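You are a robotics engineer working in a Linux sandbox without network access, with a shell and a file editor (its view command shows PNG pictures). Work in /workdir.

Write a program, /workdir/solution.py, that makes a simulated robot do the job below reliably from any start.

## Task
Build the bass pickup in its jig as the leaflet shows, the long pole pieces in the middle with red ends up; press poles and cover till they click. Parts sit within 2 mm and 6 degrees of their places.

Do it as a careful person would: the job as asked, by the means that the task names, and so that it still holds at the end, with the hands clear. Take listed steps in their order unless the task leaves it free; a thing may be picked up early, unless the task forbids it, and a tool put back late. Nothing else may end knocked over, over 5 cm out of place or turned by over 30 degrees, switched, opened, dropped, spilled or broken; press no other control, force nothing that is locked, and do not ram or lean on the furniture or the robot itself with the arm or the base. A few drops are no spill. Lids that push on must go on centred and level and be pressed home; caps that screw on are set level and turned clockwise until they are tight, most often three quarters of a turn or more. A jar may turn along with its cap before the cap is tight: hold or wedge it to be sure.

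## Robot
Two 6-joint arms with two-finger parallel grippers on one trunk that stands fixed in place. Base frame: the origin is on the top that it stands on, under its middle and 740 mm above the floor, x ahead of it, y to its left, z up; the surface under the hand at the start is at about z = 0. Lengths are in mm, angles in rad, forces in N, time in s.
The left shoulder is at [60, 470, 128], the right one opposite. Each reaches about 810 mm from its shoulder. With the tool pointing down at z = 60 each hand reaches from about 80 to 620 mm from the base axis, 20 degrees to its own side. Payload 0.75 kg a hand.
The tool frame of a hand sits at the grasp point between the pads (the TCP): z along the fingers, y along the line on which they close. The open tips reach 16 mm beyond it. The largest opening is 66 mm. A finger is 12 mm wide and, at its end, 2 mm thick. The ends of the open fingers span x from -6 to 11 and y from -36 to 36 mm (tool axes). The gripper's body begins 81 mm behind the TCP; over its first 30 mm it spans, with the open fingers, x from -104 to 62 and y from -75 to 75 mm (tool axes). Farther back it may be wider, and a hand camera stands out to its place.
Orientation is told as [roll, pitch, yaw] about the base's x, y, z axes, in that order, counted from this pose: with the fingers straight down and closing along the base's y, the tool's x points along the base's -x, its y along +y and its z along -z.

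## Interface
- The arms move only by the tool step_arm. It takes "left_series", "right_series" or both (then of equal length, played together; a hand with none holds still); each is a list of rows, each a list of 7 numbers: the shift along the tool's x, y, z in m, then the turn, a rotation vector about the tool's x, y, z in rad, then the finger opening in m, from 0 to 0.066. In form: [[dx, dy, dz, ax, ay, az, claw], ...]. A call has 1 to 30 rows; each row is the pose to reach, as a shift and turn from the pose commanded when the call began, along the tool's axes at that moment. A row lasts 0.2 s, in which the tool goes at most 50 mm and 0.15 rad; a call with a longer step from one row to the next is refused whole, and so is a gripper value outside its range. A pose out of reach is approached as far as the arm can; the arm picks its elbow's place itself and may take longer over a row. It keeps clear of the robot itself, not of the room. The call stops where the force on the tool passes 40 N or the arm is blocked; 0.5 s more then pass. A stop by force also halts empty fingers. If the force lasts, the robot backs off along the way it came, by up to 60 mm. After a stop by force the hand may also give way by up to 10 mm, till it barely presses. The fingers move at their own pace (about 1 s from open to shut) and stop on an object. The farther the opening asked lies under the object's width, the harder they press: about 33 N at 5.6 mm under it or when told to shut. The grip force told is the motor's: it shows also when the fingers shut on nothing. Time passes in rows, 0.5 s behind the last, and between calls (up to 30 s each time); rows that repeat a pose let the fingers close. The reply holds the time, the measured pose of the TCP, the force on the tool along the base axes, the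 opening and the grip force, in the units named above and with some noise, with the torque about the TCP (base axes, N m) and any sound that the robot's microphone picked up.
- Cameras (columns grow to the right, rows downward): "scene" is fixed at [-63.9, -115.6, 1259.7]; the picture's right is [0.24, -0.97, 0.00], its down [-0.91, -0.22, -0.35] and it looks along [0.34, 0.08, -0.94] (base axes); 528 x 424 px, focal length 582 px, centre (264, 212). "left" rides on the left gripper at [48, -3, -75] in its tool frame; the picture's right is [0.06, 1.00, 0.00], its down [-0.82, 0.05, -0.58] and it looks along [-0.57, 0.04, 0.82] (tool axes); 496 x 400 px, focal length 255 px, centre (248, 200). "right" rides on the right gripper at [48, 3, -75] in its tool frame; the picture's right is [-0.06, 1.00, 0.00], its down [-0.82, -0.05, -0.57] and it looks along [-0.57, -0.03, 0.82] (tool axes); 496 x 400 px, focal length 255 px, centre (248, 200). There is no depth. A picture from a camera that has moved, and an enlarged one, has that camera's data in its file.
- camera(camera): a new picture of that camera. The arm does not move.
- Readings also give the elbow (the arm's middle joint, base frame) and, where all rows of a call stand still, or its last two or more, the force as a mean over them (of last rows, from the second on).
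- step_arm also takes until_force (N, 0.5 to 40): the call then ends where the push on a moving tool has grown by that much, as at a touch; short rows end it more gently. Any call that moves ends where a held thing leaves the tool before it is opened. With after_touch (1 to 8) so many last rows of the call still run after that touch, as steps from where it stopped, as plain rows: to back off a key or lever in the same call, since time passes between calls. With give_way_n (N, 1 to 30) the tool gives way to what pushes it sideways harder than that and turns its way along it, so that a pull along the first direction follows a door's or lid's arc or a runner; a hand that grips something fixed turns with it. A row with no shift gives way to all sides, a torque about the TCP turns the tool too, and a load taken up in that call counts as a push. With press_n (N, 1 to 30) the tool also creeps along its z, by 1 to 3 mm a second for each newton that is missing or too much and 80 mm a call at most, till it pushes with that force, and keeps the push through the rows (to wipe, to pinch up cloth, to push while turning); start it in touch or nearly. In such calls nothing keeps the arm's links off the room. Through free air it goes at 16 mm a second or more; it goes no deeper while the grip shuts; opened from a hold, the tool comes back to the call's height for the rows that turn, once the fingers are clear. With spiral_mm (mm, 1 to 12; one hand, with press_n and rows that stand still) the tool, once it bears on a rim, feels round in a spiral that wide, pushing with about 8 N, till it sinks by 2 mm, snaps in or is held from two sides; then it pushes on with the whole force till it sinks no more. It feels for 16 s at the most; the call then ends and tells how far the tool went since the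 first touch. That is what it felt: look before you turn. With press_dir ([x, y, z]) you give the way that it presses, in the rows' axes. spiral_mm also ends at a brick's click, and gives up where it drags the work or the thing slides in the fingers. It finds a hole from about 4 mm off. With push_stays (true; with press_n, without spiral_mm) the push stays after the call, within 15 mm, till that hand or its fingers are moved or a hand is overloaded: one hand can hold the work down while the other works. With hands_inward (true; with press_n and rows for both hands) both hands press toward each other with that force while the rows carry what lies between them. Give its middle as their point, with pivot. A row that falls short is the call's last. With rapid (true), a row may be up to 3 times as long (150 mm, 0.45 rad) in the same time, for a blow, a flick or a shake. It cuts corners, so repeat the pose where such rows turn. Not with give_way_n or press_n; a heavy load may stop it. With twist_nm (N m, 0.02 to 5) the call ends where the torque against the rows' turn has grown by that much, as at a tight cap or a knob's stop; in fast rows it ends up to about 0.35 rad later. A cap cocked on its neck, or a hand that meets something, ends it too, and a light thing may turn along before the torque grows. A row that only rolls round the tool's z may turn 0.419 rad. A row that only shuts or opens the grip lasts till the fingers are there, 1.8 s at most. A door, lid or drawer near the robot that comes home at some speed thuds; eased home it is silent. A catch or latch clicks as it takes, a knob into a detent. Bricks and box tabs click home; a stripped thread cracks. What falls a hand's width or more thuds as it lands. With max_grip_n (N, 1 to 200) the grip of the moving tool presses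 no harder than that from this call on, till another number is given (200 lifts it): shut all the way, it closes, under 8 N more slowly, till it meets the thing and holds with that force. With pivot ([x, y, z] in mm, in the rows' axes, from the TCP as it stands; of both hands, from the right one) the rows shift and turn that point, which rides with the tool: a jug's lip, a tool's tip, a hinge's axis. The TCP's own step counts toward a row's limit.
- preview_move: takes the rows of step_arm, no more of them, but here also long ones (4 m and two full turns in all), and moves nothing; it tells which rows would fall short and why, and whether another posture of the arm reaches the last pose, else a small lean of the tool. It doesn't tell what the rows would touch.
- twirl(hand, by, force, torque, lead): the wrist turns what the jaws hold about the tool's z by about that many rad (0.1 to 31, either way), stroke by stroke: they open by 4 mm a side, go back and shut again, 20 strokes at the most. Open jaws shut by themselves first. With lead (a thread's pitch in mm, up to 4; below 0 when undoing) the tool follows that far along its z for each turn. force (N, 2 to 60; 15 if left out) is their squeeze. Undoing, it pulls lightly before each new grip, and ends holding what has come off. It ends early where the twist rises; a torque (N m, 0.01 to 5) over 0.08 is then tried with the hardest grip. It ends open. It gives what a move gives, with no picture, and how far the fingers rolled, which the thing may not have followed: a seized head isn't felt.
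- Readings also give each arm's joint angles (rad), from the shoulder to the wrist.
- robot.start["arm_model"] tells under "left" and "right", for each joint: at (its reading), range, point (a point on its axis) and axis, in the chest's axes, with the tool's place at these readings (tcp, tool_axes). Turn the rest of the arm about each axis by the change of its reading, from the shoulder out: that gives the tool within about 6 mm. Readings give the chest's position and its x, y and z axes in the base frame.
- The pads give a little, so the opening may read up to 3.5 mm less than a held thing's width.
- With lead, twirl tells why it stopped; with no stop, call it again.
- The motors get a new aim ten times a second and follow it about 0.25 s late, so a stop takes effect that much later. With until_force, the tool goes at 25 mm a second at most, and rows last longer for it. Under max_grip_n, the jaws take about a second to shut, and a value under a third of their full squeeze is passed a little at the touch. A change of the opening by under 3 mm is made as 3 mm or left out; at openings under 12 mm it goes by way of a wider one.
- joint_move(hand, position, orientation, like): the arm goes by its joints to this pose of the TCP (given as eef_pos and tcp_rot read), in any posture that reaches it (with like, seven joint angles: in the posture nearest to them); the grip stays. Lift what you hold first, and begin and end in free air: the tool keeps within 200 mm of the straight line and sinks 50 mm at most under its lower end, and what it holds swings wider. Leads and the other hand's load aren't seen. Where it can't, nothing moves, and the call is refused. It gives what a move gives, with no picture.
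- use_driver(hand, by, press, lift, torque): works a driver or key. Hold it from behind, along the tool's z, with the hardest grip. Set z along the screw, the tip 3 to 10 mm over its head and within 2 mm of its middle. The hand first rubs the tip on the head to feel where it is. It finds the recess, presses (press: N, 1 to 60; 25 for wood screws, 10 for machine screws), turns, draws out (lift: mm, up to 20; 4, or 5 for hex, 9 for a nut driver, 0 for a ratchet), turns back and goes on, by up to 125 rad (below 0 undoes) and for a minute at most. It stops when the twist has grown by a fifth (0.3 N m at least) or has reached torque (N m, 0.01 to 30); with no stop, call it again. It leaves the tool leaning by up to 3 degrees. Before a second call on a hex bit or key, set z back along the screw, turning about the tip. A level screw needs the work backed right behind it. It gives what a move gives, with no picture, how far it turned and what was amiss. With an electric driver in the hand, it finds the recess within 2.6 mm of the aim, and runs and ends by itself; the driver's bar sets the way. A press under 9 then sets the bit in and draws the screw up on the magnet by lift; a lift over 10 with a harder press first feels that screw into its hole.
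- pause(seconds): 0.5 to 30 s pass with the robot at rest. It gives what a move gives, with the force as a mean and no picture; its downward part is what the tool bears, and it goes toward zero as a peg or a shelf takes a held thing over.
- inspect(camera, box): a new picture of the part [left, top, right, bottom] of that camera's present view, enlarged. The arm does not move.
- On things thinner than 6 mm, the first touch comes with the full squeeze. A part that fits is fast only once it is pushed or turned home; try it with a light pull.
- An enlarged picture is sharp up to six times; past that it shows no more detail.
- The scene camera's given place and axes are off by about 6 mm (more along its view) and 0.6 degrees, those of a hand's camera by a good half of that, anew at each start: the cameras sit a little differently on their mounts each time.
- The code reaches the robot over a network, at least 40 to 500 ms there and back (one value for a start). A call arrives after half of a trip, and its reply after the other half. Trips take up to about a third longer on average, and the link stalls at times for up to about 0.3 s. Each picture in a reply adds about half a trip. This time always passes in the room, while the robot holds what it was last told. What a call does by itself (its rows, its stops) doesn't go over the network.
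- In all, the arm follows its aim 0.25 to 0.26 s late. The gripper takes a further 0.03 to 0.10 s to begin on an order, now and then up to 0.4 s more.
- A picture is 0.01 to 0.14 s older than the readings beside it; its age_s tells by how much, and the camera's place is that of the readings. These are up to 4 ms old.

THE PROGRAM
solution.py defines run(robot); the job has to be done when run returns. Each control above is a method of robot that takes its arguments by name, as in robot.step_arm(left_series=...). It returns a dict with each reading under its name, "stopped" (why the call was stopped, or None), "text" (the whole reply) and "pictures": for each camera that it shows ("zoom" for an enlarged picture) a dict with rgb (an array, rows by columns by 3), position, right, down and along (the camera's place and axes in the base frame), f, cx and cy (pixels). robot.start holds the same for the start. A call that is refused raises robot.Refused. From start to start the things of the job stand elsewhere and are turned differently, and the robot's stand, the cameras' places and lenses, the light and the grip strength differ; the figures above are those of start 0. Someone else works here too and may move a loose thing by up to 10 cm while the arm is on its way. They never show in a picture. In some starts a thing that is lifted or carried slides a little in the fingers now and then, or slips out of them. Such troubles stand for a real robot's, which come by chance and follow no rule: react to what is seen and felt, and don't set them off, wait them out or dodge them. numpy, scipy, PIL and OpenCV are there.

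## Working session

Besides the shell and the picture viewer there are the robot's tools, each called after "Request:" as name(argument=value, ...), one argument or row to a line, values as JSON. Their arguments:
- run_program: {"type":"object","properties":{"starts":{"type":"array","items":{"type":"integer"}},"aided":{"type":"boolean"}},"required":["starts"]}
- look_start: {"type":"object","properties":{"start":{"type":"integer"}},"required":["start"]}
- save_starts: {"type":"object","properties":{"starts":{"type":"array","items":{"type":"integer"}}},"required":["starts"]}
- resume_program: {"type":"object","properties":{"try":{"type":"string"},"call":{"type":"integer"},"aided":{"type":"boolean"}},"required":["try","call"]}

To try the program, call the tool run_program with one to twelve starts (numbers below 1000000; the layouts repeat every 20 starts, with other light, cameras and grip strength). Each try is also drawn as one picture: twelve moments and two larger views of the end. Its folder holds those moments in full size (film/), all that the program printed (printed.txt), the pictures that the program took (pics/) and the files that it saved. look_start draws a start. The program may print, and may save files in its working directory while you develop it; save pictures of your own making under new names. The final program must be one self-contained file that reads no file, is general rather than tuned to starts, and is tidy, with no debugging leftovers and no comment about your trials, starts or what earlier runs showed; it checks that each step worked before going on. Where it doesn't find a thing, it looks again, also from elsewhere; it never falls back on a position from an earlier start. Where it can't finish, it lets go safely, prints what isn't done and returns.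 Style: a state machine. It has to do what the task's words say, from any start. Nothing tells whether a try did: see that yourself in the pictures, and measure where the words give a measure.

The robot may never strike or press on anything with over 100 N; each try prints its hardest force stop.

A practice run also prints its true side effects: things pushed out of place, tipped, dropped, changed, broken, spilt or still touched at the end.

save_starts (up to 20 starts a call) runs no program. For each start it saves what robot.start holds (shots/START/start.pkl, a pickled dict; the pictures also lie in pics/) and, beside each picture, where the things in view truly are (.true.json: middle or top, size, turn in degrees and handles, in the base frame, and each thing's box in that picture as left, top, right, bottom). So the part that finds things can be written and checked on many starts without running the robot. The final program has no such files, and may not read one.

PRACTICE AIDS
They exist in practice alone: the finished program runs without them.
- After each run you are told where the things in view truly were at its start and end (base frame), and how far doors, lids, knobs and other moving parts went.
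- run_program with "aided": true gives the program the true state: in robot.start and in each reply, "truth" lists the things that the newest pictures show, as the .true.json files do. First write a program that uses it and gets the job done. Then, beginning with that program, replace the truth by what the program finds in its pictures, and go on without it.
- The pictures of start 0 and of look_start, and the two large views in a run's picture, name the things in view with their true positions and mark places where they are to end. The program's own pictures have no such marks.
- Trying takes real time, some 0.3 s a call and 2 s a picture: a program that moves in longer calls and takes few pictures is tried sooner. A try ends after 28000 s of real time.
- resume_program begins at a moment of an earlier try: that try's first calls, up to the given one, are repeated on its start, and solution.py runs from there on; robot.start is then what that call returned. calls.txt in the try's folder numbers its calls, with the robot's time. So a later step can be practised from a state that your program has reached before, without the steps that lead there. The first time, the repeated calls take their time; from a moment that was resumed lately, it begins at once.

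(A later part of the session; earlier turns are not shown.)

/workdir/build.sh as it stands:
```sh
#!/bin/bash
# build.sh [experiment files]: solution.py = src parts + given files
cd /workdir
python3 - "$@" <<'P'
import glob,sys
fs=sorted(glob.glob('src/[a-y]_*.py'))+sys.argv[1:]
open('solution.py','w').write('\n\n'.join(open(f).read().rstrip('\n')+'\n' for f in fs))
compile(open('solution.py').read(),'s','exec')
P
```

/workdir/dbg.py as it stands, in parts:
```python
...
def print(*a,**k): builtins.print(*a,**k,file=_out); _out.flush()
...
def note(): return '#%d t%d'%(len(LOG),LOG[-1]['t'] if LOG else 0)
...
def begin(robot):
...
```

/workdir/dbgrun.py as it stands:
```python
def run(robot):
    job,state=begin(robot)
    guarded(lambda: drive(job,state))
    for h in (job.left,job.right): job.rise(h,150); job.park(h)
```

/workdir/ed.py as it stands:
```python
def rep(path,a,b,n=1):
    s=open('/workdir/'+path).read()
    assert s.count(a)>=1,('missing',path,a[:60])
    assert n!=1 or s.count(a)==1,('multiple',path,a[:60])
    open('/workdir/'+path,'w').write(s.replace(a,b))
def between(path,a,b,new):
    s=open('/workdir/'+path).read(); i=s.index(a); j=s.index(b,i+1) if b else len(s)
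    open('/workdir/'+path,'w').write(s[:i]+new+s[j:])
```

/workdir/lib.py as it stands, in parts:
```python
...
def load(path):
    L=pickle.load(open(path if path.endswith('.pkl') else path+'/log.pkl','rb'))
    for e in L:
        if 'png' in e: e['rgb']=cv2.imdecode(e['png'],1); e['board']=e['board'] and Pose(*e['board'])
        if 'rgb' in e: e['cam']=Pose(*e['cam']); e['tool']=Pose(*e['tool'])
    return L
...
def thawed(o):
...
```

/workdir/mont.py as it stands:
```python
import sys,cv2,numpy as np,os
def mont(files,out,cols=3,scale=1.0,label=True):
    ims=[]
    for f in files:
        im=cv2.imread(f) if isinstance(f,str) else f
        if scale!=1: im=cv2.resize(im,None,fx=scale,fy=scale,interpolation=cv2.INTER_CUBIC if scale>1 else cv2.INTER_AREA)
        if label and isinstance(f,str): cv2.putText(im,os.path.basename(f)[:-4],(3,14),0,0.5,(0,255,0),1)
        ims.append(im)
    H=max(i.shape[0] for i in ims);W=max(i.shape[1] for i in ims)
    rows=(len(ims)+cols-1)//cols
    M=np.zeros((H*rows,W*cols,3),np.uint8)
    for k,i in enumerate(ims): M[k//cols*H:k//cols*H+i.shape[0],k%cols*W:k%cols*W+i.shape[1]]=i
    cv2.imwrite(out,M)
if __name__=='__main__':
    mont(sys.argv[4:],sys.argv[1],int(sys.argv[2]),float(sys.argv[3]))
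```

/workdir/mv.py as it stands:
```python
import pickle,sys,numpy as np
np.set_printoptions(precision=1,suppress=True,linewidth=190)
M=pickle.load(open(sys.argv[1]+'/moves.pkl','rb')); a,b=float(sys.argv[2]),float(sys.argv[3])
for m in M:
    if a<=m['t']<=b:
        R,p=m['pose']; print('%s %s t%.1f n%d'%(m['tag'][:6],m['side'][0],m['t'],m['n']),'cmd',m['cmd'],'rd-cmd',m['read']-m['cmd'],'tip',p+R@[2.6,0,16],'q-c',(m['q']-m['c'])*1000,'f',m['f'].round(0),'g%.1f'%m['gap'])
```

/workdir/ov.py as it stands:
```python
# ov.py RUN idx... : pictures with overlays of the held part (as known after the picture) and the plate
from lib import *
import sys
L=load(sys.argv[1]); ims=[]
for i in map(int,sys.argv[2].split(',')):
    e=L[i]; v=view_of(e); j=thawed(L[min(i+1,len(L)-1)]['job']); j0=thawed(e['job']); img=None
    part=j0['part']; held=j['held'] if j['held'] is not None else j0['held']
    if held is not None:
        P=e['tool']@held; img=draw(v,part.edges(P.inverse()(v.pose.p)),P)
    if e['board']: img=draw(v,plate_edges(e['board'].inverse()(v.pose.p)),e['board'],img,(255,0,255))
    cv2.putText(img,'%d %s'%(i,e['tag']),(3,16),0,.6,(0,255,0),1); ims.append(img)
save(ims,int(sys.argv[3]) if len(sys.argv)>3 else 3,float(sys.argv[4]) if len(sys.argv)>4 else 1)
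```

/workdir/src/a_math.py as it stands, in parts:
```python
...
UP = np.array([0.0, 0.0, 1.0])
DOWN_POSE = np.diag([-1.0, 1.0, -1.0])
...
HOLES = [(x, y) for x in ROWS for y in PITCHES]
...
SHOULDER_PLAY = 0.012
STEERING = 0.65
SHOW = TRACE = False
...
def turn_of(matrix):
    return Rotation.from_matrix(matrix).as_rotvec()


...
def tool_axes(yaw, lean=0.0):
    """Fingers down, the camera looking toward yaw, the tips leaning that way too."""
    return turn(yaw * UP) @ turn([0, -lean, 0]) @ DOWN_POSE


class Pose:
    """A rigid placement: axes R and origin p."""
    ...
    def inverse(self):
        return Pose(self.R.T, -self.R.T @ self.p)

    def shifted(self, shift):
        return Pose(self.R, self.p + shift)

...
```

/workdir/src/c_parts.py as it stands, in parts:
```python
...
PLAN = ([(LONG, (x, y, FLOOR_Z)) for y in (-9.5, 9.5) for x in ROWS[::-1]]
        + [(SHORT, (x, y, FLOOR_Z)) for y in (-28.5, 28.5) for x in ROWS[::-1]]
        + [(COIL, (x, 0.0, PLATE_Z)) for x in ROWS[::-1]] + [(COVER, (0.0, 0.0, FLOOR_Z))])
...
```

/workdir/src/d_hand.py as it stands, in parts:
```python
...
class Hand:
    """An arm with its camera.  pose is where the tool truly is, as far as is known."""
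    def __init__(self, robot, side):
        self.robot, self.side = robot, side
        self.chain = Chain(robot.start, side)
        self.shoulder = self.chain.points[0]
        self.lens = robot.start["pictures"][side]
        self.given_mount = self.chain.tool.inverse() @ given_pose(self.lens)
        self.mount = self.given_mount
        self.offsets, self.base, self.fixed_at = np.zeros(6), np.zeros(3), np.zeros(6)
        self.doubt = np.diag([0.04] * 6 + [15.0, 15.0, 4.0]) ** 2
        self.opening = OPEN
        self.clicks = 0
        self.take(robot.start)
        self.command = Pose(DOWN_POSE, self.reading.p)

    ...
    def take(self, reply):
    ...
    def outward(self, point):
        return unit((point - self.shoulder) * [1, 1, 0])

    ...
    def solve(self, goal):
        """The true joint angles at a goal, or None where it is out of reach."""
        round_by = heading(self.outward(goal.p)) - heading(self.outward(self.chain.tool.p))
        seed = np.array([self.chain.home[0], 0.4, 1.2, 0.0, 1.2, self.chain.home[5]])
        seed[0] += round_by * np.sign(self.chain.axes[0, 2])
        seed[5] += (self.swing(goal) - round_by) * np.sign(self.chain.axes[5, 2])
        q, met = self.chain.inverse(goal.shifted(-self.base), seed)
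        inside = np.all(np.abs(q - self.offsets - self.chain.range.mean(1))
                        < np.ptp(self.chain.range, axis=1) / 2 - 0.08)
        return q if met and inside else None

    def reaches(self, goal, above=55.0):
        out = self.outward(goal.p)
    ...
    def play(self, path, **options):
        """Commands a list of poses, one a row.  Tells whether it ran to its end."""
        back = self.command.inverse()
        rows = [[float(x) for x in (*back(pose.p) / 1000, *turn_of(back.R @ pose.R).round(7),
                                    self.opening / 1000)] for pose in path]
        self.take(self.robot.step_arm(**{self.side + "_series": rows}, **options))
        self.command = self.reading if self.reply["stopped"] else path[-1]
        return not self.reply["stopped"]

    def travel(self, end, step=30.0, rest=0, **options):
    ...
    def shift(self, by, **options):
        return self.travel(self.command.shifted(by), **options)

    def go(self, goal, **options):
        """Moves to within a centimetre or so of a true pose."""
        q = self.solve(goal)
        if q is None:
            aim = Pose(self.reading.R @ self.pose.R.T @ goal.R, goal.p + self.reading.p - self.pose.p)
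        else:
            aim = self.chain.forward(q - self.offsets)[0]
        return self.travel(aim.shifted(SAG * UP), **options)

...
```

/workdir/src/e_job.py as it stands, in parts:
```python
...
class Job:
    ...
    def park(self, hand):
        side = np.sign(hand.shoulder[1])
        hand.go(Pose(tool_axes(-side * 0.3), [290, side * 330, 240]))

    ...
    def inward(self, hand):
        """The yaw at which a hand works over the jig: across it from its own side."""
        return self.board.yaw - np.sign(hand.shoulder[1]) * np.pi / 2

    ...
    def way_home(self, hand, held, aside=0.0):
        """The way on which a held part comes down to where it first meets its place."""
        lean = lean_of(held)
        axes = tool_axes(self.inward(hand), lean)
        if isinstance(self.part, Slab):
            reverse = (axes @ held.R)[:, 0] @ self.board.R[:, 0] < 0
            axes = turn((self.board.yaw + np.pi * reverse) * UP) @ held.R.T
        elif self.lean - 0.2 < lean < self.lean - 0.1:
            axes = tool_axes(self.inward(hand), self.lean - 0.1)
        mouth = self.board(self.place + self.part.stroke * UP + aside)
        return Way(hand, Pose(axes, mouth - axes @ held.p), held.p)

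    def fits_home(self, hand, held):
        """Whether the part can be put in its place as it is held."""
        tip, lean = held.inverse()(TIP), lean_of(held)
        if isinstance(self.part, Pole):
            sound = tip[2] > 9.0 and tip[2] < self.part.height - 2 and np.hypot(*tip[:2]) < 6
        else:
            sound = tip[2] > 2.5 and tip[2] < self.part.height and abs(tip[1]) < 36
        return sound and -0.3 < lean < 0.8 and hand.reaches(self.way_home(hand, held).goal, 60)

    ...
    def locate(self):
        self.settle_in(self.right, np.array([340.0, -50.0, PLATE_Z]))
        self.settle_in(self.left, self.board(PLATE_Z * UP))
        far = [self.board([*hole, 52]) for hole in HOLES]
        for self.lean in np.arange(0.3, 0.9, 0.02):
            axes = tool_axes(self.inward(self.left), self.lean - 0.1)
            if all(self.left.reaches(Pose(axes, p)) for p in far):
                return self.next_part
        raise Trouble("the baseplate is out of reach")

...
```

Request:
resume_program(
  try="024_start3",
  call=949,
)

```text
start 3: the program ran to its end; ended at 1052 s after 33 calls; force stops 0; side effects: pickup coil is still touched; picture: runs/025_start3/film.png
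truly, at the start (base frame, mm): pickup coil middle [424.0, -179.0, 18.0], turned -121.0 degrees; pickup coil middle [429.0, -33.0, 18.0], turned 65.0 degrees; short pole piece middle [380.0, 165.0, 23.0], turned -90.0 degrees; long pole piece middle [425.0, 165.0, 25.0], turned -90.0 degrees; long pole piece middle [335.0, 165.0, 25.0], turned -90.0 degrees; short pole piece middle [380.0, 81.0, 23.0], turned -90.0 degrees; short pole piece middle [425.0, 81.0, 23.0], turned -90.0 degrees; long pole piece middle [380.0, 123.0, 25.0], turned -90.0 degrees; long pole piece middle [425.0, 123.0, 25.0], turned -90.0 degrees; short pole piece middle [335.0, 123.0, 23.0], turned -90.0 degrees; pickup cover middle [214.0, -196.0, 20.0], turned -143.0 degrees; pickup baseplate middle [345.0, -50.0, 29.0], turned -90.0 degrees; pickup project board middle [365.0, -50.0, 16.0], turned -90.0 degrees; tour t-shirt middle [364.0, 436.0, 35.0], its own corners (two of the hem, then the upper outer ends) [[388.0, 376.0, 1.0], [341.0, 427.0, 1.0], [375.0, 542.0, 1.0], [403.0, 460.0, 1.0]], the middle of its top edge [386.0, 452.0, 77.0], 17% lying open; pickup leaflet middle [625.0, -38.0, 133.0], turned -88.0 degrees; orange patch plug middle [328.0, -489.0, 7.0], turned 11.0 degrees
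truly, at the end (base frame, mm): pickup coil middle [424.0, -179.0, 18.0], turned -121.0 degrees; pickup coil middle [344.0, -367.0, 243.0], turned -153.0 degrees; short pole piece middle [358.0, -79.0, 39.0], turned -89.0 degrees; long pole piece middle [333.0, -41.0, 41.0], turned -89.0 degrees; long pole piece middle [333.0, -60.0, 41.0], turned -113.0 degrees; short pole piece middle [358.0, -22.0, 40.0], turned -99.0 degrees; short pole piece middle [331.0, -14.0, 37.0], turned -180.0 degrees; long pole piece middle [358.0, -60.0, 41.0], turned -91.0 degrees; long pole piece middle [358.0, -41.0, 41.0], turned -90.0 degrees; short pole piece middle [333.0, -79.0, 39.0], turned -87.0 degrees; pickup cover middle [214.0, -196.0, 20.0], turned -143.0 degrees; tour t-shirt middle [364.0, 436.0, 35.0], its own corners (two of the hem, then the upper outer ends) [[388.0, 376.0, 1.0], [341.0, 427.0, 1.0], [375.0, 542.0, 1.0], [403.0, 460.0, 1.0]], the middle of its top edge [386.0, 452.0, 77.0], 17% lying open; orange patch plug middle [328.0, -489.0, 7.0], turned 11.0 degrees; orange patch plug middle [292.0, -489.0, 7.0], turned 172.0 degrees; orange patch lead middle [310.0, -600.0, 3.0]; red patch lead middle [235.0, -600.0, 3.0]
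CRASH
```

```bash
cd /workdir; cut -c1-250 runs/025_start3/dbg.txt
```

```text
resumed find 949 1006.6 1007.7
 hold right cost 1.4 lean -0.00 [0.  0.  5.5] at [83.87 17.29 11.51] tilt 0.0
  again (array([-4.65, -7.13,  0.  ]), 82.35477125226689) 0.06275413326990412
 grasp [0.77 0.18 0.  ] -0.1 #4 t1029
Traceback (most recent call last):
  File "solution.py", line 1384, in guarded
    try: f()
         ~^^
  File "solution.py", line 1402, in <lambda>
    guarded(lambda: drive(job,state))
                    ~~~~~^^^^^^^^^^^
  File "solution.py", line 1382, in drive
    state=state()
  File "solution.py", line 1227, in take
    hand.lift(58, straight=11)
    ~~~~~~~~~^^^^^^^^^^^^^^^^^
  File "solution.py", line 893, in lift
    self.play([self.chain.forward(self.q - RISING)[0]])
    ~~~~~~~~~^^^^^^^^^^^^^^^^^^^^^^^^^^^^^^^^^^^^^^^^^^
  File "solution.py", line 1392, in _p
    r=_play(self,path,**o)
  File "solution.py", line 809, in play
    self.take(self.robot.step_arm(**{self.side + "_series": rows}, **options))
              ~~~~~~~~~~~~~~~~~~~^^^^^^^^^^^^^^^^^^^^^^^^^^^^^^^^^^^^^^^^^^^^
  File "solution.py", line 1344, in g
    return f(**k)
Refused: row 1 steps farther than a row can; nothing moved
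```

```bash
cd /workdir && python3 mv.py runs/025_start3 1000 1060 | cut -c1-190; python3 - <<'P'
from lib import *
M=pickle.load(open('runs/025_start3/moves.pkl','rb'))
for m in M[2:8]+M[-4:]: print(m['q'],m['c'])
S=thawed(pickle.load(open('runs/025_start3/states.pkl','rb'))[0][3]); print(S.right.chain.range.T, S.right.chain.home, S.right.offsets)
P
```

```text
find_s l t1009.1 n2 cmd [330.1 -30.3 163. ] rd-cmd [ -0.4   1.1 -23.8] tip [331.2 -22.5 121.6] q-c [-0.5 35.4 10.4  0.5 -1.3 -2.3] f [ 0.  2. -8.] g64.0
find_s l t1012.6 n13 cmd [293.6 323.4 240.9] rd-cmd [ 2.4 -4.5 -0.9] tip [289.8 326.4 226.1] q-c [  6.2  21.5 -16.8   3.6   5.8  -6.8] f [10. -7.  5.] g65.9
find_s r t1015.2 n9 cmd [ 421.8 -173.8  268.1] rd-cmd [ 0.2 -1.7  2.2] tip [ 419.3 -174.3  254.4] q-c [ -2.4   4.7 -15.6  -1.4  16.1  -9. ] f [-16. -14. -13.] g65.9
take r t1020.1 n15 cmd [431.4 -18.1 113.6] rd-cmd [ -1.  -17.2  14.8] tip [430.7 -31.5 113.3] q-c [ -18.3  -31.6    5.     1.8   37.4 -199.8] f [-5. -7. -0.] g34.0
take r t1021.1 n1 cmd [432.1  -6.4 102.6] rd-cmd [ -5.8 -18.4  15.3] tip [427.  -21.  102.8] q-c [ -13.1  -31.9   -0.     3.1   40.8 -195.3] f [1. 1. 3.] g34.0
take r t1022.8 n1 cmd [431.  -18.9 114.9] rd-cmd [ -2.9 -14.4  -7.5] tip [428.1 -29.8  92.3] q-c [ -11.2 -203.5  431.8   -1.3 -179.2 -179.9] f [14. 18.  1.] g34.0
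take r t1024.0 n2 cmd [432.3 -12.6 103.9] rd-cmd [ -2.6 -17.5  -7.7] tip [430.1 -26.3  81.1] q-c [ -17.5 -113.6  248.9    5.9  -82.5 -193.2] f [21. 24.  2.] g34.0
take r t1025.3 n1 cmd [432.1  -9.9  92.8] rd-cmd [ -2.5 -17.4  -8.2] tip [430.3 -23.3  69.5] q-c [ -19.4  -70.3  162.8   11.9  -43.  -191. ] f [19. 21.  2.] g34.0
take r t1026.3 n1 cmd [431.9  -9.7  85.9] rd-cmd [ -3.6 -17.7  -7.5] tip [429.  -23.4  63.3] q-c [ -19.2  -60.1  139.3   14.7  -28.1 -195. ] f [21. 25.  3.] g34.0
take r t1027.4 n1 cmd [432.5  -9.9  81.4] rd-cmd [ -4.3 -17.6  -7.1] tip [428.9 -23.5  59.2] q-c [ -18.2  -59.5  136.7   14.6  -26.  -194.3] f [20. 24.  3.] g34.0
take r t1028.5 n1 cmd [433.  -10.5  76.9] rd-cmd [ -4.7 -17.   -7.2] tip [429.  -23.4  54.6] q-c [ -17.   -53.4  125.1   14.5  -20.5 -193.4] f [20. 25.  2.] g34.0
take r t1029.5 n1 cmd [433.4 -11.5  73.8] rd-cmd [ -5.8 -16.5  -7.2] tip [428.3 -24.   51.5] q-c [ -14.8  -49.5  117.6   13.8  -15.  -191.6] f [18. 24.  2.] g34.0
take r t1031.1 n1 cmd [433.7 -12.6  70.3] rd-cmd [ -5.9 -15.5  -7.5] tip [428.6 -24.   47.7] q-c [ -13.8  -43.4  106.8   14.3  -12.1 -190.9] f [20. 25.  2.] g34.0
take r t1032.2 n1 cmd [434.  -14.3  66.8] rd-cmd [ -5.7 -15.5  -8. ] tip [429.1 -25.7  43.7] q-c [ -14.1  -39.3  100.5   14.1   -9.9 -191.5] f [20. 24.  2.] g34.0
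take r t1033.2 n1 cmd [434.  -15.4  63.3] rd-cmd [ -5.9 -15.7  -7.3] tip [428.9 -27.   40.9] q-c [ -14.1  -38.    95.5   14.1   -6.2 -191.9] f [19. 25.  1.] g34.0
take r t1034.4 n1 cmd [433.9 -16.1  59.8] rd-cmd [ -5.8 -16.4  -7.3] tip [428.9 -28.4  37.4] q-c [ -15.   -39.1   97.6   14.1   -7.2 -192.9] f [16. 22.  0.] g34.0
take r t1035.5 n1 cmd [433.7 -16.4  56.3] rd-cmd [ -5.6 -16.3  -6.9] tip [428.9 -28.6  34.3] q-c [ -15.   -39.3   96.6   13.7   -8.2 -193.1] f [18. 24. -0.] g34.0
take r t1036.6 n1 cmd [433.4 -17.   52.8] rd-cmd [ -5.3 -15.9  -6.1] tip [428.9 -28.7  31.6] q-c [ -15.1  -36.    87.7   14.    -3.5 -193.4] f [18. 22.  0.] g34.0
take r t1037.6 n1 cmd [433.  -17.9  49.3] rd-cmd [ -5.3 -15.7  -6.4] tip [428.6 -29.4  27.8] q-c [ -14.8  -35.8   88.3   13.6   -6.6 -194.3] f [18. 23. -0.] g34.0
take r t1038.7 n1 cmd [432.8 -18.8  45.8] rd-cmd [ -5.8 -16.5  -7.5] tip [427.9 -31.1  23.1] q-c [ -15.3  -36.1   92.5   14.    -8.3 -192. ] f [18. 22. -1.] g34.0
take r t1039.8 n1 cmd [433.  -18.3  42.3] rd-cmd [ -5.9 -17.   -5.7] tip [428.  -31.1  21.4] q-c [ -15.8  -41.6   97.2   14.6   -9.3 -193.7] f [18. 22. -1.] g34.0
take r t1040.8 n1 cmd [433.2 -17.8  39.1] rd-cmd [ -5.6 -17.1  -2.3] tip [428.5 -30.7  21.6] q-c [ -15.9  -46.7   95.5   13.5   -6.1 -193.8] f [ 9. 12. -1.] g34.0
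take r t1041.8 n1 cmd [433.  -17.6  35.8] rd-cmd [ -4.8 -16.8  -0.8] tip [429.2 -30.1  19.8] q-c [ -16.5  -49.    94.8   13.    -8.4 -194.3] f [14. 17.  0.] g34.0
take r t1042.9 n1 cmd [432.4 -17.8  34.2] rd-cmd [ -4.4 -16.7  -0.9] tip [429.  -30.2  18.1] q-c [ -17.   -46.4   90.3   13.1   -6.5 -195. ] f [14. 17.  1.] g34.0
take r t1044.4 n2 cmd [432.4 -17.8  34.2] rd-cmd [ -4.3 -18.   -2.2] tip [429.1 -31.6  16.8] q-c [ -17.6  -47.9   97.5   10.3   -9.9 -195.1] f [ 8. 11. -0.] g22.9
[ 0.69  0.44  0.8  -0.01  1.9   0.67] [ 0.69  0.44  0.81 -0.01  1.88  0.68]
[ 0.87  1.02  0.23 -0.02  1.89  2.68] [ 0.89  1.05  0.23 -0.02  1.85  2.88]
[ 0.89  1.05  0.21 -0.02  1.88  2.81] [ 0.9   1.08  0.21 -0.02  1.83  3.01]
[ 0.88  1.01  0.33 -0.02  1.83  2.7 ] [ 0.89  1.21 -0.1  -0.02  2.01  2.88]
[ 0.88  0.95  0.47 -0.01  1.72  2.8 ] [ 0.89  1.07  0.23 -0.02  1.8   3.  ]
[ 0.88  0.93  0.57 -0.01  1.64  2.85] [ 0.9   1.    0.4  -0.02  1.68  3.04]
[ 0.87  0.87  0.83 -0.01  1.42  2.86] [ 0.89  0.92  0.73 -0.03  1.42  3.05]
[ 0.87  0.87  0.84 -0.01  1.41  2.86] [ 0.89  0.92  0.74 -0.03  1.41  3.05]
[ 0.87  0.87  0.84 -0.01  1.4   2.86] [ 0.89  0.92  0.75 -0.03  1.41  3.05]
[ 0.87  0.87  0.85 -0.02  1.4   2.86] [ 0.89  0.92  0.75 -0.03  1.41  3.05]
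[[-3.05 -1.82  0.03 -3.05 -1.83 -3.05]
 [ 3.05  1.22  3.11  3.05  2.2   3.05]] [0.89 0.25 1.15 0.   1.76 0.89] [ 0.   -0.    0.    0.02  0.02  0.01]
```

```bash
cd /workdir && cat > e5.py <<'P'
def run(robot):
    job,state=begin(robot); h=job.right
    def show(n):
        print(n, h.reply['stopped'], '| keys', [k for k in h.reply if not k.startswith(('left','right'))], '\n  ', [l for l in h.reply['text'].split('\n') if not l.startswith(('left_','right_','chest'))], '\n  rd-cmd', h.reading.p-h.command.p, turn_of(h.reading.R@h.command.R.T), h.q)
    job.park(job.left)
    h.travel(Pose(tool_axes(0),[420,-170,268])); show('a')
    h.travel(Pose(tool_axes(-2.0),[440,-10,114])); show('b')
    h.shift(-10*UP); show('c')
    h.travel(Pose(tool_axes(0),[400,-170,200])); show('d')
    h.travel(Pose(tool_axes(0),[500,10,150])); show('e')
    h.shift(-10*UP); show('f')
    h.travel(Pose(tool_axes(0),[400,-170,200])); show('g')
    h.travel(Pose(tool_axes(0),[438,-10,114])); show('h')
    h.travel(Pose(tool_axes(0),[400,-170,200])); show('i')
P
./build.sh dbg.py e5.py
```

```text
(no output)
```

Request:
run_program(
  starts=[3],
)

```text
start 3: the program ran to its end; ended at 21 s after 10 calls; force stops 0; side effects: none; picture: runs/026_start3/film.png
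truly, at the start (base frame, mm): pickup coil middle [424.0, -179.0, 18.0], turned -121.0 degrees; pickup coil middle [429.0, -33.0, 18.0], turned 65.0 degrees; short pole piece middle [380.0, 165.0, 23.0], turned -90.0 degrees; long pole piece middle [425.0, 165.0, 25.0], turned -90.0 degrees; long pole piece middle [335.0, 165.0, 25.0], turned -90.0 degrees; short pole piece middle [380.0, 81.0, 23.0], turned -90.0 degrees; short pole piece middle [425.0, 81.0, 23.0], turned -90.0 degrees; long pole piece middle [380.0, 123.0, 25.0], turned -90.0 degrees; long pole piece middle [425.0, 123.0, 25.0], turned -90.0 degrees; short pole piece middle [335.0, 123.0, 23.0], turned -90.0 degrees; pickup cover middle [214.0, -196.0, 20.0], turned -143.0 degrees; pickup baseplate middle [345.0, -50.0, 29.0], turned -90.0 degrees; pickup project board middle [365.0, -50.0, 16.0], turned -90.0 degrees; tour t-shirt middle [364.0, 436.0, 35.0], its own corners (two of the hem, then the upper outer ends) [[388.0, 376.0, 1.0], [341.0, 427.0, 1.0], [375.0, 542.0, 1.0], [403.0, 460.0, 1.0]], the middle of its top edge [386.0, 452.0, 77.0], 17% lying open; pickup leaflet middle [625.0, -38.0, 133.0], turned -88.0 degrees; orange patch plug middle [328.0, -489.0, 7.0], turned 11.0 degrees
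truly, at the end (base frame, mm): pickup coil middle [424.0, -179.0, 18.0], turned -121.0 degrees; pickup coil middle [429.0, -33.0, 18.0], turned 65.0 degrees; short pole piece middle [380.0, 165.0, 23.0], turned -90.0 degrees; long pole piece middle [425.0, 165.0, 25.0], turned -90.0 degrees; long pole piece middle [335.0, 165.0, 25.0], turned -90.0 degrees; short pole piece middle [380.0, 81.0, 23.0], turned -90.0 degrees; short pole piece middle [425.0, 81.0, 23.0], turned -90.0 degrees; long pole piece middle [380.0, 123.0, 25.0], turned -90.0 degrees; long pole piece middle [425.0, 123.0, 25.0], turned -90.0 degrees; short pole piece middle [335.0, 123.0, 23.0], turned -90.0 degrees; pickup cover middle [214.0, -196.0, 20.0], turned -143.0 degrees; tour t-shirt middle [364.0, 436.0, 35.0], its own corners (two of the hem, then the upper outer ends) [[388.0, 376.0, 1.0], [341.0, 427.0, 1.0], [375.0, 542.0, 1.0], [403.0, 460.0, 1.0]], the middle of its top edge [386.0, 452.0, 77.0], 17% lying open; orange patch plug middle [328.0, -489.0, 7.0], turned 11.0 degrees; orange patch plug middle [292.0, -489.0, 7.0], turned 172.0 degrees; pickup leaflet middle [625.0, -38.0, 133.0], turned -88.0 degrees; pickup baseplate middle [345.0, -50.0, 29.0], turned -90.0 degrees
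```

```bash
cd /workdir && cut -c1-500 runs/026_start3/dbg.txt
```

```text
a None | keys ['stopped', 'text', 'time', 'chest position', 'chest axes', 'pictures'] 
   ['time: 3.6', "right joints allow a turn about the tool's z of: [2.269, -3.665]"] 
  rd-cmd [-3.  -0.3  2.2] [-0.    0.01  0.  ] [0.7  0.45 0.78 0.   1.92 0.7 ]
b None | keys ['stopped', 'text', 'time', 'chest position', 'chest axes', 'pictures'] 
   ['time: 6.8', 'right hand out of reach, approached as far as the arm can: row 12 (row 12: the arm is stretched; short by 11.0 mm and 0.105 rad)', "right joints allow a turn about the tool's z of: [0.698, -5.411]"] 
  rd-cmd [ -5.3 -43.   39.4] [-0.    0.01  0.5 ] [0.84 0.96 0.26 0.   1.93 2.34]
c None | keys ['stopped', 'text', 'time', 'chest position', 'chest axes', 'pictures'] 
   ['time: 7.9', "right joints allow a turn about the tool's z of: [0.698, -5.411]"] 
  rd-cmd [ -5.  -42.1  18.5] [-0.02  0.04  0.5 ] [0.84 0.94 0.41 0.   1.83 2.34]
d None | keys ['stopped', 'text', 'time', 'chest position', 'chest axes', 'pictures'] 
   ['time: 11.8', "right joints allow a turn about the tool's z of: [2.967, -2.967]"] 
  rd-cmd [ 77.9 -36.4  22.2] [-0.01  0.04  0.5 ] [0.56 0.56 0.76 0.   1.85 0.06]
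e None | keys ['stopped', 'text', 'time', 'chest position', 'chest axes', 'pictures'] 
   ['time: 13.2', 'right hand out of reach, approached as far as the arm can: row 3 (row 3: the arm is stretched; short by 10.0 mm and 0.0 rad)', "right joints allow a turn about the tool's z of: [2.793, -3.142]"] 
  rd-cmd [ -24.1 -154.6   72.2] [-0.    0.01  0.5 ] [0.66 0.85 0.23 0.   2.07 0.16]
f None | keys ['stopped', 'text', 'time', 'chest position', 'chest axes', 'pictures'] 
   ['time: 14.2', "right joints allow a turn about the tool's z of: [2.793, -3.142]"] 
  rd-cmd [ -21.8 -151.8   53.5] [-0.02  0.04  0.5 ] [0.66 0.81 0.42 0.   1.96 0.16]
g None | keys ['stopped', 'text', 'time', 'chest position', 'chest axes', 'pictures'] 
   ['time: 16.7', "right joints allow a turn about the tool's z of: [3.142, -2.793]"] 
  rd-cmd [  79.3 -176.1   60.2] [0.   0.03 0.5 ] [ 0.29  0.32  1.03  0.    1.82 -0.22]
h None | keys ['stopped', 'text', 'time', 'chest position', 'chest axes', 'pictures'] 
   ['time: 19.0', "right joints allow a turn about the tool's z of: [2.793, -3.142]"] 
  rd-cmd [  -8.9 -182.7   76.6] [0.  0.  0.5] [0.64 0.36 1.2  0.   1.58 0.14]
i None | keys ['stopped', 'text', 'time', 'chest position', 'chest axes', 'pictures'] 
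   ['time: 21.2', "right joints allow a turn about the tool's z of: [3.142, -2.793]"] 
  rd-cmd [  74.7 -176.    58.4] [0.   0.04 0.5 ] [ 0.29  0.3   1.06  0.    1.82 -0.21]
```

```bash
cd /workdir && python3 - <<'P'
from ed import *
rep('src/d_hand.py','''        self.command = self.reading if self.reply["stopped"] else path[-1]
        return not self.reply["stopped"]
''','''        self.command = path[-1]
        off = self.command.inverse() @ self.reading
        if (self.reply["stopped"] or "out of reach" in self.reply["text"]
                or np.linalg.norm(off.p) > 60 or np.linalg.norm(turn_of(off.R)) > 0.14):
            print('  ADRIFT', self.reply["stopped"], [l for l in self.reply['text'].split('\\n') if not l.startswith(('left_','right_','chest'))], off.p, note())
            self.command, self.adrift = self.reading, True
            return False
        return True

    def anchor(self):
        """Commands a pose outright, a little higher and nearer: after a stop the last one isn't known."""
        aim = self.reading.shifted(15 * UP - 15 * self.outward(self.reading.p))
        angles = Rotation.from_matrix(aim.R @ DOWN_POSE).as_euler("xyz")
        try:
            self.take(self.robot.joint_move(hand=self.side, position=aim.p.tolist(), orientation=angles.tolist(),
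                                            like=list(self.reply[self.side + "_joint angles"])))
        except self.robot.Refused:
            return
        self.command, self.adrift = aim, False
''')
rep('src/d_hand.py','''        q = self.solve(goal)
        if q is None:''','''        if self.adrift and self.pose.p[2] > 80:
            self.anchor()
        q = self.solve(goal)
        if q is None:''')
rep('src/d_hand.py','''        self.clicks = 0
''','''        self.clicks = 0
        self.adrift = False
''')
rep('src/d_hand.py','''        return q if met and inside else None

    def reaches(self, goal, above=55.0):''','''        return q if met and inside and q[2] - self.offsets[2] > BENT_ELBOW else None

    def reaches(self, goal, above=75.0):''')
rep('src/a_math.py','STEERING =','BENT_ELBOW = 0.28\nSTEERING =')
P
cat > e5.py <<'P'
def run(robot):
    job,state=begin(robot); h=job.right
    def show(n):
        print(n, h.reply['stopped'], [l for l in h.reply['text'].split('\n') if not l.startswith(('left_','right_','chest'))], '\n  rd-cmd', h.reading.p-h.command.p, turn_of(h.reading.R@h.command.R.T), h.q, h.adrift)
    job.park(job.left)
    h.travel(Pose(tool_axes(0),[420,-170,268])); show('a')
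    h.travel(Pose(tool_axes(-2.0),[440,-10,114])); show('b')
    h.anchor(); show('anchor')
    h.shift(-10*UP); show('c')
    h.travel(Pose(tool_axes(0),[400,-170,200])); show('d')
    h.travel(Pose(tool_axes(0),[420,-170,268])); show('a')
    h.travel(Pose(tool_axes(0),[500,10,150])); show('e')
    h.anchor(); show('anchor')
    h.travel(Pose(tool_axes(0),[400,-170,200])); show('d')
    h.travel(Pose(tool_axes(0),[420,-170,268])); show('a')
    for h in (job.left,job.right):
        for lean in (0,.15,.3,.42,.5):
            r=[r for r in range(400,800,2) if h.reaches(Pose(tool_axes(0,lean),[60+r,h.shoulder[1],52]))]
            print(h.side,lean,max(r))
P
./build.sh dbg.py e5.py
```

```text
(no output)
```

Request:
run_program(
  starts=[3],
)

```text
start 3: the program ran to its end; ended at 20 s after 11 calls; force stops 0; side effects: none; picture: runs/027_start3/film.png
truly, at the start (base frame, mm): pickup coil middle [424.0, -179.0, 18.0], turned -121.0 degrees; pickup coil middle [429.0, -33.0, 18.0], turned 65.0 degrees; short pole piece middle [380.0, 165.0, 23.0], turned -90.0 degrees; long pole piece middle [425.0, 165.0, 25.0], turned -90.0 degrees; long pole piece middle [335.0, 165.0, 25.0], turned -90.0 degrees; short pole piece middle [380.0, 81.0, 23.0], turned -90.0 degrees; short pole piece middle [425.0, 81.0, 23.0], turned -90.0 degrees; long pole piece middle [380.0, 123.0, 25.0], turned -90.0 degrees; long pole piece middle [425.0, 123.0, 25.0], turned -90.0 degrees; short pole piece middle [335.0, 123.0, 23.0], turned -90.0 degrees; pickup cover middle [214.0, -196.0, 20.0], turned -143.0 degrees; pickup baseplate middle [345.0, -50.0, 29.0], turned -90.0 degrees; pickup project board middle [365.0, -50.0, 16.0], turned -90.0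 degrees; tour t-shirt middle [364.0, 436.0, 35.0], its own corners (two of the hem, then the upper outer ends) [[388.0, 376.0, 1.0], [341.0, 427.0, 1.0], [375.0, 542.0, 1.0], [403.0, 460.0, 1.0]], the middle of its top edge [386.0, 452.0, 77.0], 17% lying open; pickup leaflet middle [625.0, -38.0, 133.0], turned -88.0 degrees; orange patch plug middle [328.0, -489.0, 7.0], turned 11.0 degrees
truly, at the end (base frame, mm): pickup coil middle [424.0, -179.0, 18.0], turned -121.0 degrees; pickup coil middle [429.0, -33.0, 18.0], turned 65.0 degrees; short pole piece middle [380.0, 165.0, 23.0], turned -90.0 degrees; long pole piece middle [425.0, 165.0, 25.0], turned -90.0 degrees; long pole piece middle [335.0, 165.0, 25.0], turned -90.0 degrees; short pole piece middle [380.0, 81.0, 23.0], turned -90.0 degrees; short pole piece middle [425.0, 81.0, 23.0], turned -90.0 degrees; long pole piece middle [380.0, 123.0, 25.0], turned -90.0 degrees; long pole piece middle [425.0, 123.0, 25.0], turned -90.0 degrees; short pole piece middle [335.0, 123.0, 23.0], turned -90.0 degrees; pickup cover middle [214.0, -196.0, 20.0], turned -143.0 degrees; tour t-shirt middle [364.0, 436.0, 35.0], its own corners (two of the hem, then the upper outer ends) [[388.0, 376.0, 1.0], [341.0, 427.0, 1.0], [375.0, 542.0, 1.0], [403.0, 460.0, 1.0]], the middle of its top edge [386.0, 452.0, 77.0], 17% lying open; pickup baseplate middle [345.0, -50.0, 29.0], turned -90.0 degrees; pickup project board middle [365.0, -50.0, 16.0], turned -90.0 degrees; pickup leaflet middle [625.0, -38.0, 133.0], turned -88.0 degrees
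```

```bash
cd /workdir && cut -c1-300 runs/027_start3/dbg.txt
```

```text
a None ['time: 3.6', "right joints allow a turn about the tool's z of: [2.269, -3.665]"] 
  rd-cmd [-3.  -0.3  2.2] [-0.    0.01  0.  ] [0.7  0.45 0.78 0.   1.92 0.7 ] False
  ADRIFT None ['time: 6.8', 'right hand out of reach, approached as far as the arm can: row 12 (row 12: the arm is stretched; short by 11.0 mm and 0.105 rad)', "right joints allow a turn about the tool's z of: [0.698, -5.411]"] [-41.31  13.08 -39.4 ] #0 t0
b None ['time: 6.8', 'right hand out of reach, approached as far as the arm can: row 12 (row 12: the arm is stretched; short by 11.0 mm and 0.105 rad)', "right joints allow a turn about the tool's z of: [0.698, -5.411]"] 
  rd-cmd [0. 0. 0.] [0. 0. 0.] [0.84 0.96 0.26 0.   1.93 2.34] True
anchor None ['time: 8.3'] 
  rd-cmd [  0.53   1.05 -27.  ] [-0.04  0.03 -0.  ] [0.84 0.85 0.53 0.   1.82 2.34] False
c None ['time: 9.3', "right joints allow a turn about the tool's z of: [0.698, -5.236]"] 
  rd-cmd [  0.13   0.55 -27.6 ] [-0.04  0.04  0.  ] [0.84 0.83 0.6  0.   1.78 2.34] False
d None ['time: 12.4', "right joints allow a turn about the tool's z of: [2.269, -3.665]"] 
  rd-cmd [  1.2   3.6 -18.5] [-0.03  0.03 -0.  ] [ 0.73  0.38  1.21 -0.    1.6   0.73] False
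a None ['time: 13.9', "right joints allow a turn about the tool's z of: [2.269, -3.665]"] 
  rd-cmd [-1.3  0.5 -6.5] [-0.01  0.01  0.  ] [ 0.7   0.45  0.81 -0.    1.89  0.7 ] False
  ADRIFT None ['time: 15.4', 'right hand out of reach, approached as far as the arm can: row 3 (row 3: the arm is stretched; short by 14.0 mm and 0.0 rad)', "right joints allow a turn about the tool's z of: [2.269, -3.665]"] [  53.4 -124.9  -73.8] #0 t0
e None ['time: 15.4', 'right hand out of reach, approached as far as the arm can: row 3 (row 3: the arm is stretched; short by 14.0 mm and 0.0 rad)', "right joints allow a turn about the tool's z of: [2.269, -3.665]"] 
  rd-cmd [0. 0. 0.] [0. 0. 0.] [ 0.74  0.83  0.26 -0.    2.06  0.74] True
anchor None ['time: 16.7'] 
  rd-cmd [  3.55   3.04 -24.1 ] [-0.03  0.04 -0.  ] [ 0.74  0.74  0.47 -0.    1.99  0.74] False
d None ['time: 18.2', "right joints allow a turn about the tool's z of: [2.269, -3.665]"] 
  rd-cmd [  1.7   3.2 -18.4] [-0.03  0.03  0.  ] [ 0.73  0.38  1.2  -0.    1.61  0.73] False
a None ['time: 19.8', "right joints allow a turn about the tool's z of: [2.269, -3.665]"] 
  rd-cmd [-1.5  0.1 -6. ] [-0.01  0.01  0.  ] [ 0.7   0.45  0.81 -0.    1.89  0.69] False
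left 0 550
left 0.15 582
left 0.3 612
left 0.42 638
left 0.5 654
right 0 550
right 0.15 582
right 0.3 612
right 0.42 638
right 0.5 654
```

```bash
cd /workdir && python3 - <<'P'
from ed import *
rep('src/e_job.py','''        elif self.lean - 0.2 < lean < self.lean - 0.1:
            axes = tool_axes(self.inward(hand), self.lean - 0.1)''','''        elif self.lean - 0.16 < lean < self.lean - 0.05:
            axes = tool_axes(self.inward(hand), self.lean - 0.05)''')
rep('src/e_job.py','''        far = [self.board([*hole, 52]) for hole in HOLES]''','''        far = [self.board([*hole, 60]) for hole in HOLES]''')
rep('src/e_job.py','''            axes = tool_axes(self.inward(self.left), self.lean - 0.1)
            if all(self.left.reaches(Pose(axes, p)) for p in far):''','''            axes = tool_axes(self.inward(self.left), self.lean - 0.05)
            if all(self.left.reaches(Pose(axes, p)) for p in far):''')
rep('src/e_job.py','goal, 60)','goal, 65)')
P
cat > dbgslab.py <<'P'
del PLAN[:8]
P
./build.sh dbg.py dbgslab.py dbgrun.py
```

```text
(no output)
```

Request:
run_program(
  starts=[3,10],
)

```text
start 3: the program ran to its end; ended at 651 s after 614 calls; force stops 0; side effects: none; picture: runs/028_start3/film.png
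truly, at the start (base frame, mm): pickup coil middle [424.0, -179.0, 18.0], turned -121.0 degrees; pickup coil middle [429.0, -33.0, 18.0], turned 65.0 degrees; short pole piece middle [380.0, 165.0, 23.0], turned -90.0 degrees; long pole piece middle [425.0, 165.0, 25.0], turned -90.0 degrees; long pole piece middle [335.0, 165.0, 25.0], turned -90.0 degrees; short pole piece middle [380.0, 81.0, 23.0], turned -90.0 degrees; short pole piece middle [425.0, 81.0, 23.0], turned -90.0 degrees; long pole piece middle [380.0, 123.0, 25.0], turned -90.0 degrees; long pole piece middle [425.0, 123.0, 25.0], turned -90.0 degrees; short pole piece middle [335.0, 123.0, 23.0], turned -90.0 degrees; pickup cover middle [214.0, -196.0, 20.0], turned -143.0 degrees; pickup baseplate middle [345.0, -50.0, 29.0], turned -90.0 degrees; pickup project board middle [365.0, -50.0, 16.0], turned -90.0 degrees; tour t-shirt middle [364.0, 436.0, 35.0], its own corners (two of the hem, then the upper outer ends) [[388.0, 376.0, 1.0], [341.0, 427.0, 1.0], [375.0, 542.0, 1.0], [403.0, 460.0, 1.0]], the middle of its top edge [386.0, 452.0, 77.0], 17% lying open; pickup leaflet middle [625.0, -38.0, 133.0], turned -88.0 degrees; orange patch plug middle [328.0, -489.0, 7.0], turned 11.0 degrees
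truly, at the end (base frame, mm): pickup coil middle [355.0, -51.0, 39.0], turned -90.0 degrees; pickup coil middle [332.0, -51.0, 39.0], turned 90.0 degrees; short pole piece middle [380.0, 165.0, 23.0], turned -90.0 degrees; long pole piece middle [425.0, 165.0, 25.0], turned -90.0 degrees; long pole piece middle [335.0, 165.0, 25.0], turned -90.0 degrees; short pole piece middle [380.0, 81.0, 23.0], turned -90.0 degrees; short pole piece middle [425.0, 81.0, 23.0], turned -90.0 degrees; long pole piece middle [380.0, 123.0, 25.0], turned -90.0 degrees; long pole piece middle [425.0, 123.0, 25.0], turned -90.0 degrees; short pole piece middle [335.0, 123.0, 23.0], turned -90.0 degrees; pickup cover middle [345.0, -50.0, 38.0], turned -90.0 degrees; tour t-shirt middle [364.0, 436.0, 35.0], its own corners (two of the hem, then the upper outer ends) [[388.0, 376.0, 1.0], [341.0, 427.0, 1.0], [375.0, 542.0, 1.0], [403.0, 460.0, 1.0]], the middle of its top edge [386.0, 452.0, 77.0], 17% lying open; orange patch plug middle [292.0, -489.0, 7.0], turned 172.0 degrees; orange patch plug middle [328.0, -489.0, 7.0], turned 11.0 degrees; red patch plug middle [253.0, -489.0, 7.0], turned 8.0 degrees; pickup baseplate middle [345.0, -50.0, 29.0], turned -90.0 degrees

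start 10: the program ran to its end; ended at 261 s after 293 calls; force stops 0; side effects: none; picture: runs/028_start10/film.png
truly, at the start (base frame, mm): pickup coil middle [487.0, -133.0, 18.0], turned 127.0 degrees; pickup coil middle [468.0, 90.0, 18.0], turned 100.0 degrees; short pole piece middle [380.0, 165.0, 23.0], turned -90.0 degrees; long pole piece middle [425.0, 165.0, 25.0], turned -90.0 degrees; long pole piece middle [335.0, 165.0, 25.0], turned -90.0 degrees; short pole piece middle [380.0, 81.0, 23.0], turned -90.0 degrees; short pole piece middle [425.0, 81.0, 23.0], turned -90.0 degrees; long pole piece middle [380.0, 123.0, 25.0], turned -90.0 degrees; long pole piece middle [425.0, 123.0, 25.0], turned -90.0 degrees; short pole piece middle [335.0, 123.0, 23.0], turned -90.0 degrees; pickup cover middle [228.0, -174.0, 22.0], turned -169.0 degrees; pickup baseplate middle [345.0, -50.0, 29.0], turned -90.0 degrees; pickup project board middle [365.0, -50.0, 16.0], turned -90.0 degrees; pickup leaflet middle [635.0, -50.0, 133.0], turned -90.0 degrees; tour t-shirt middle [364.0, 436.0, 35.0], its own corners (two of the hem, then the upper outer ends) [[388.0, 376.0, 1.0], [341.0, 427.0, 1.0], [375.0, 542.0, 1.0], [403.0, 460.0, 1.0]], the middle of its top edge [386.0, 452.0, 77.0], 17% lying open; orange patch plug middle [328.0, -489.0, 7.0], turned 11.0 degrees
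truly, at the end (base frame, mm): pickup coil middle [357.0, -52.0, 39.0], turned 90.0 degrees; pickup coil middle [333.0, -51.0, 39.0], turned 90.0 degrees; short pole piece middle [380.0, 165.0, 23.0], turned -90.0 degrees; long pole piece middle [425.0, 165.0, 25.0], turned -90.0 degrees; long pole piece middle [335.0, 165.0, 25.0], turned -90.0 degrees; short pole piece middle [380.0, 81.0, 23.0], turned -90.0 degrees; short pole piece middle [425.0, 81.0, 23.0], turned -90.0 degrees; long pole piece middle [380.0, 123.0, 25.0], turned -90.0 degrees; long pole piece middle [425.0, 123.0, 25.0], turned -90.0 degrees; short pole piece middle [335.0, 123.0, 23.0], turned -90.0 degrees; pickup cover middle [345.0, -50.0, 38.0], turned -91.0 degrees; tour t-shirt middle [364.0, 436.0, 35.0], its own corners (two of the hem, then the upper outer ends) [[388.0, 376.0, 1.0], [341.0, 427.0, 1.0], [375.0, 542.0, 1.0], [403.0, 460.0, 1.0]], the middle of its top edge [386.0, 452.0, 77.0], 17% lying open; orange patch plug middle [292.0, -489.0, 7.0], turned 172.0 degrees; orange patch plug middle [328.0, -489.0, 7.0], turned 11.0 degrees; red patch plug middle [253.0, -489.0, 7.0], turned 8.0 degrees; red patch plug middle [217.0, -489.0, 7.0], turned 155.0 degrees
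```

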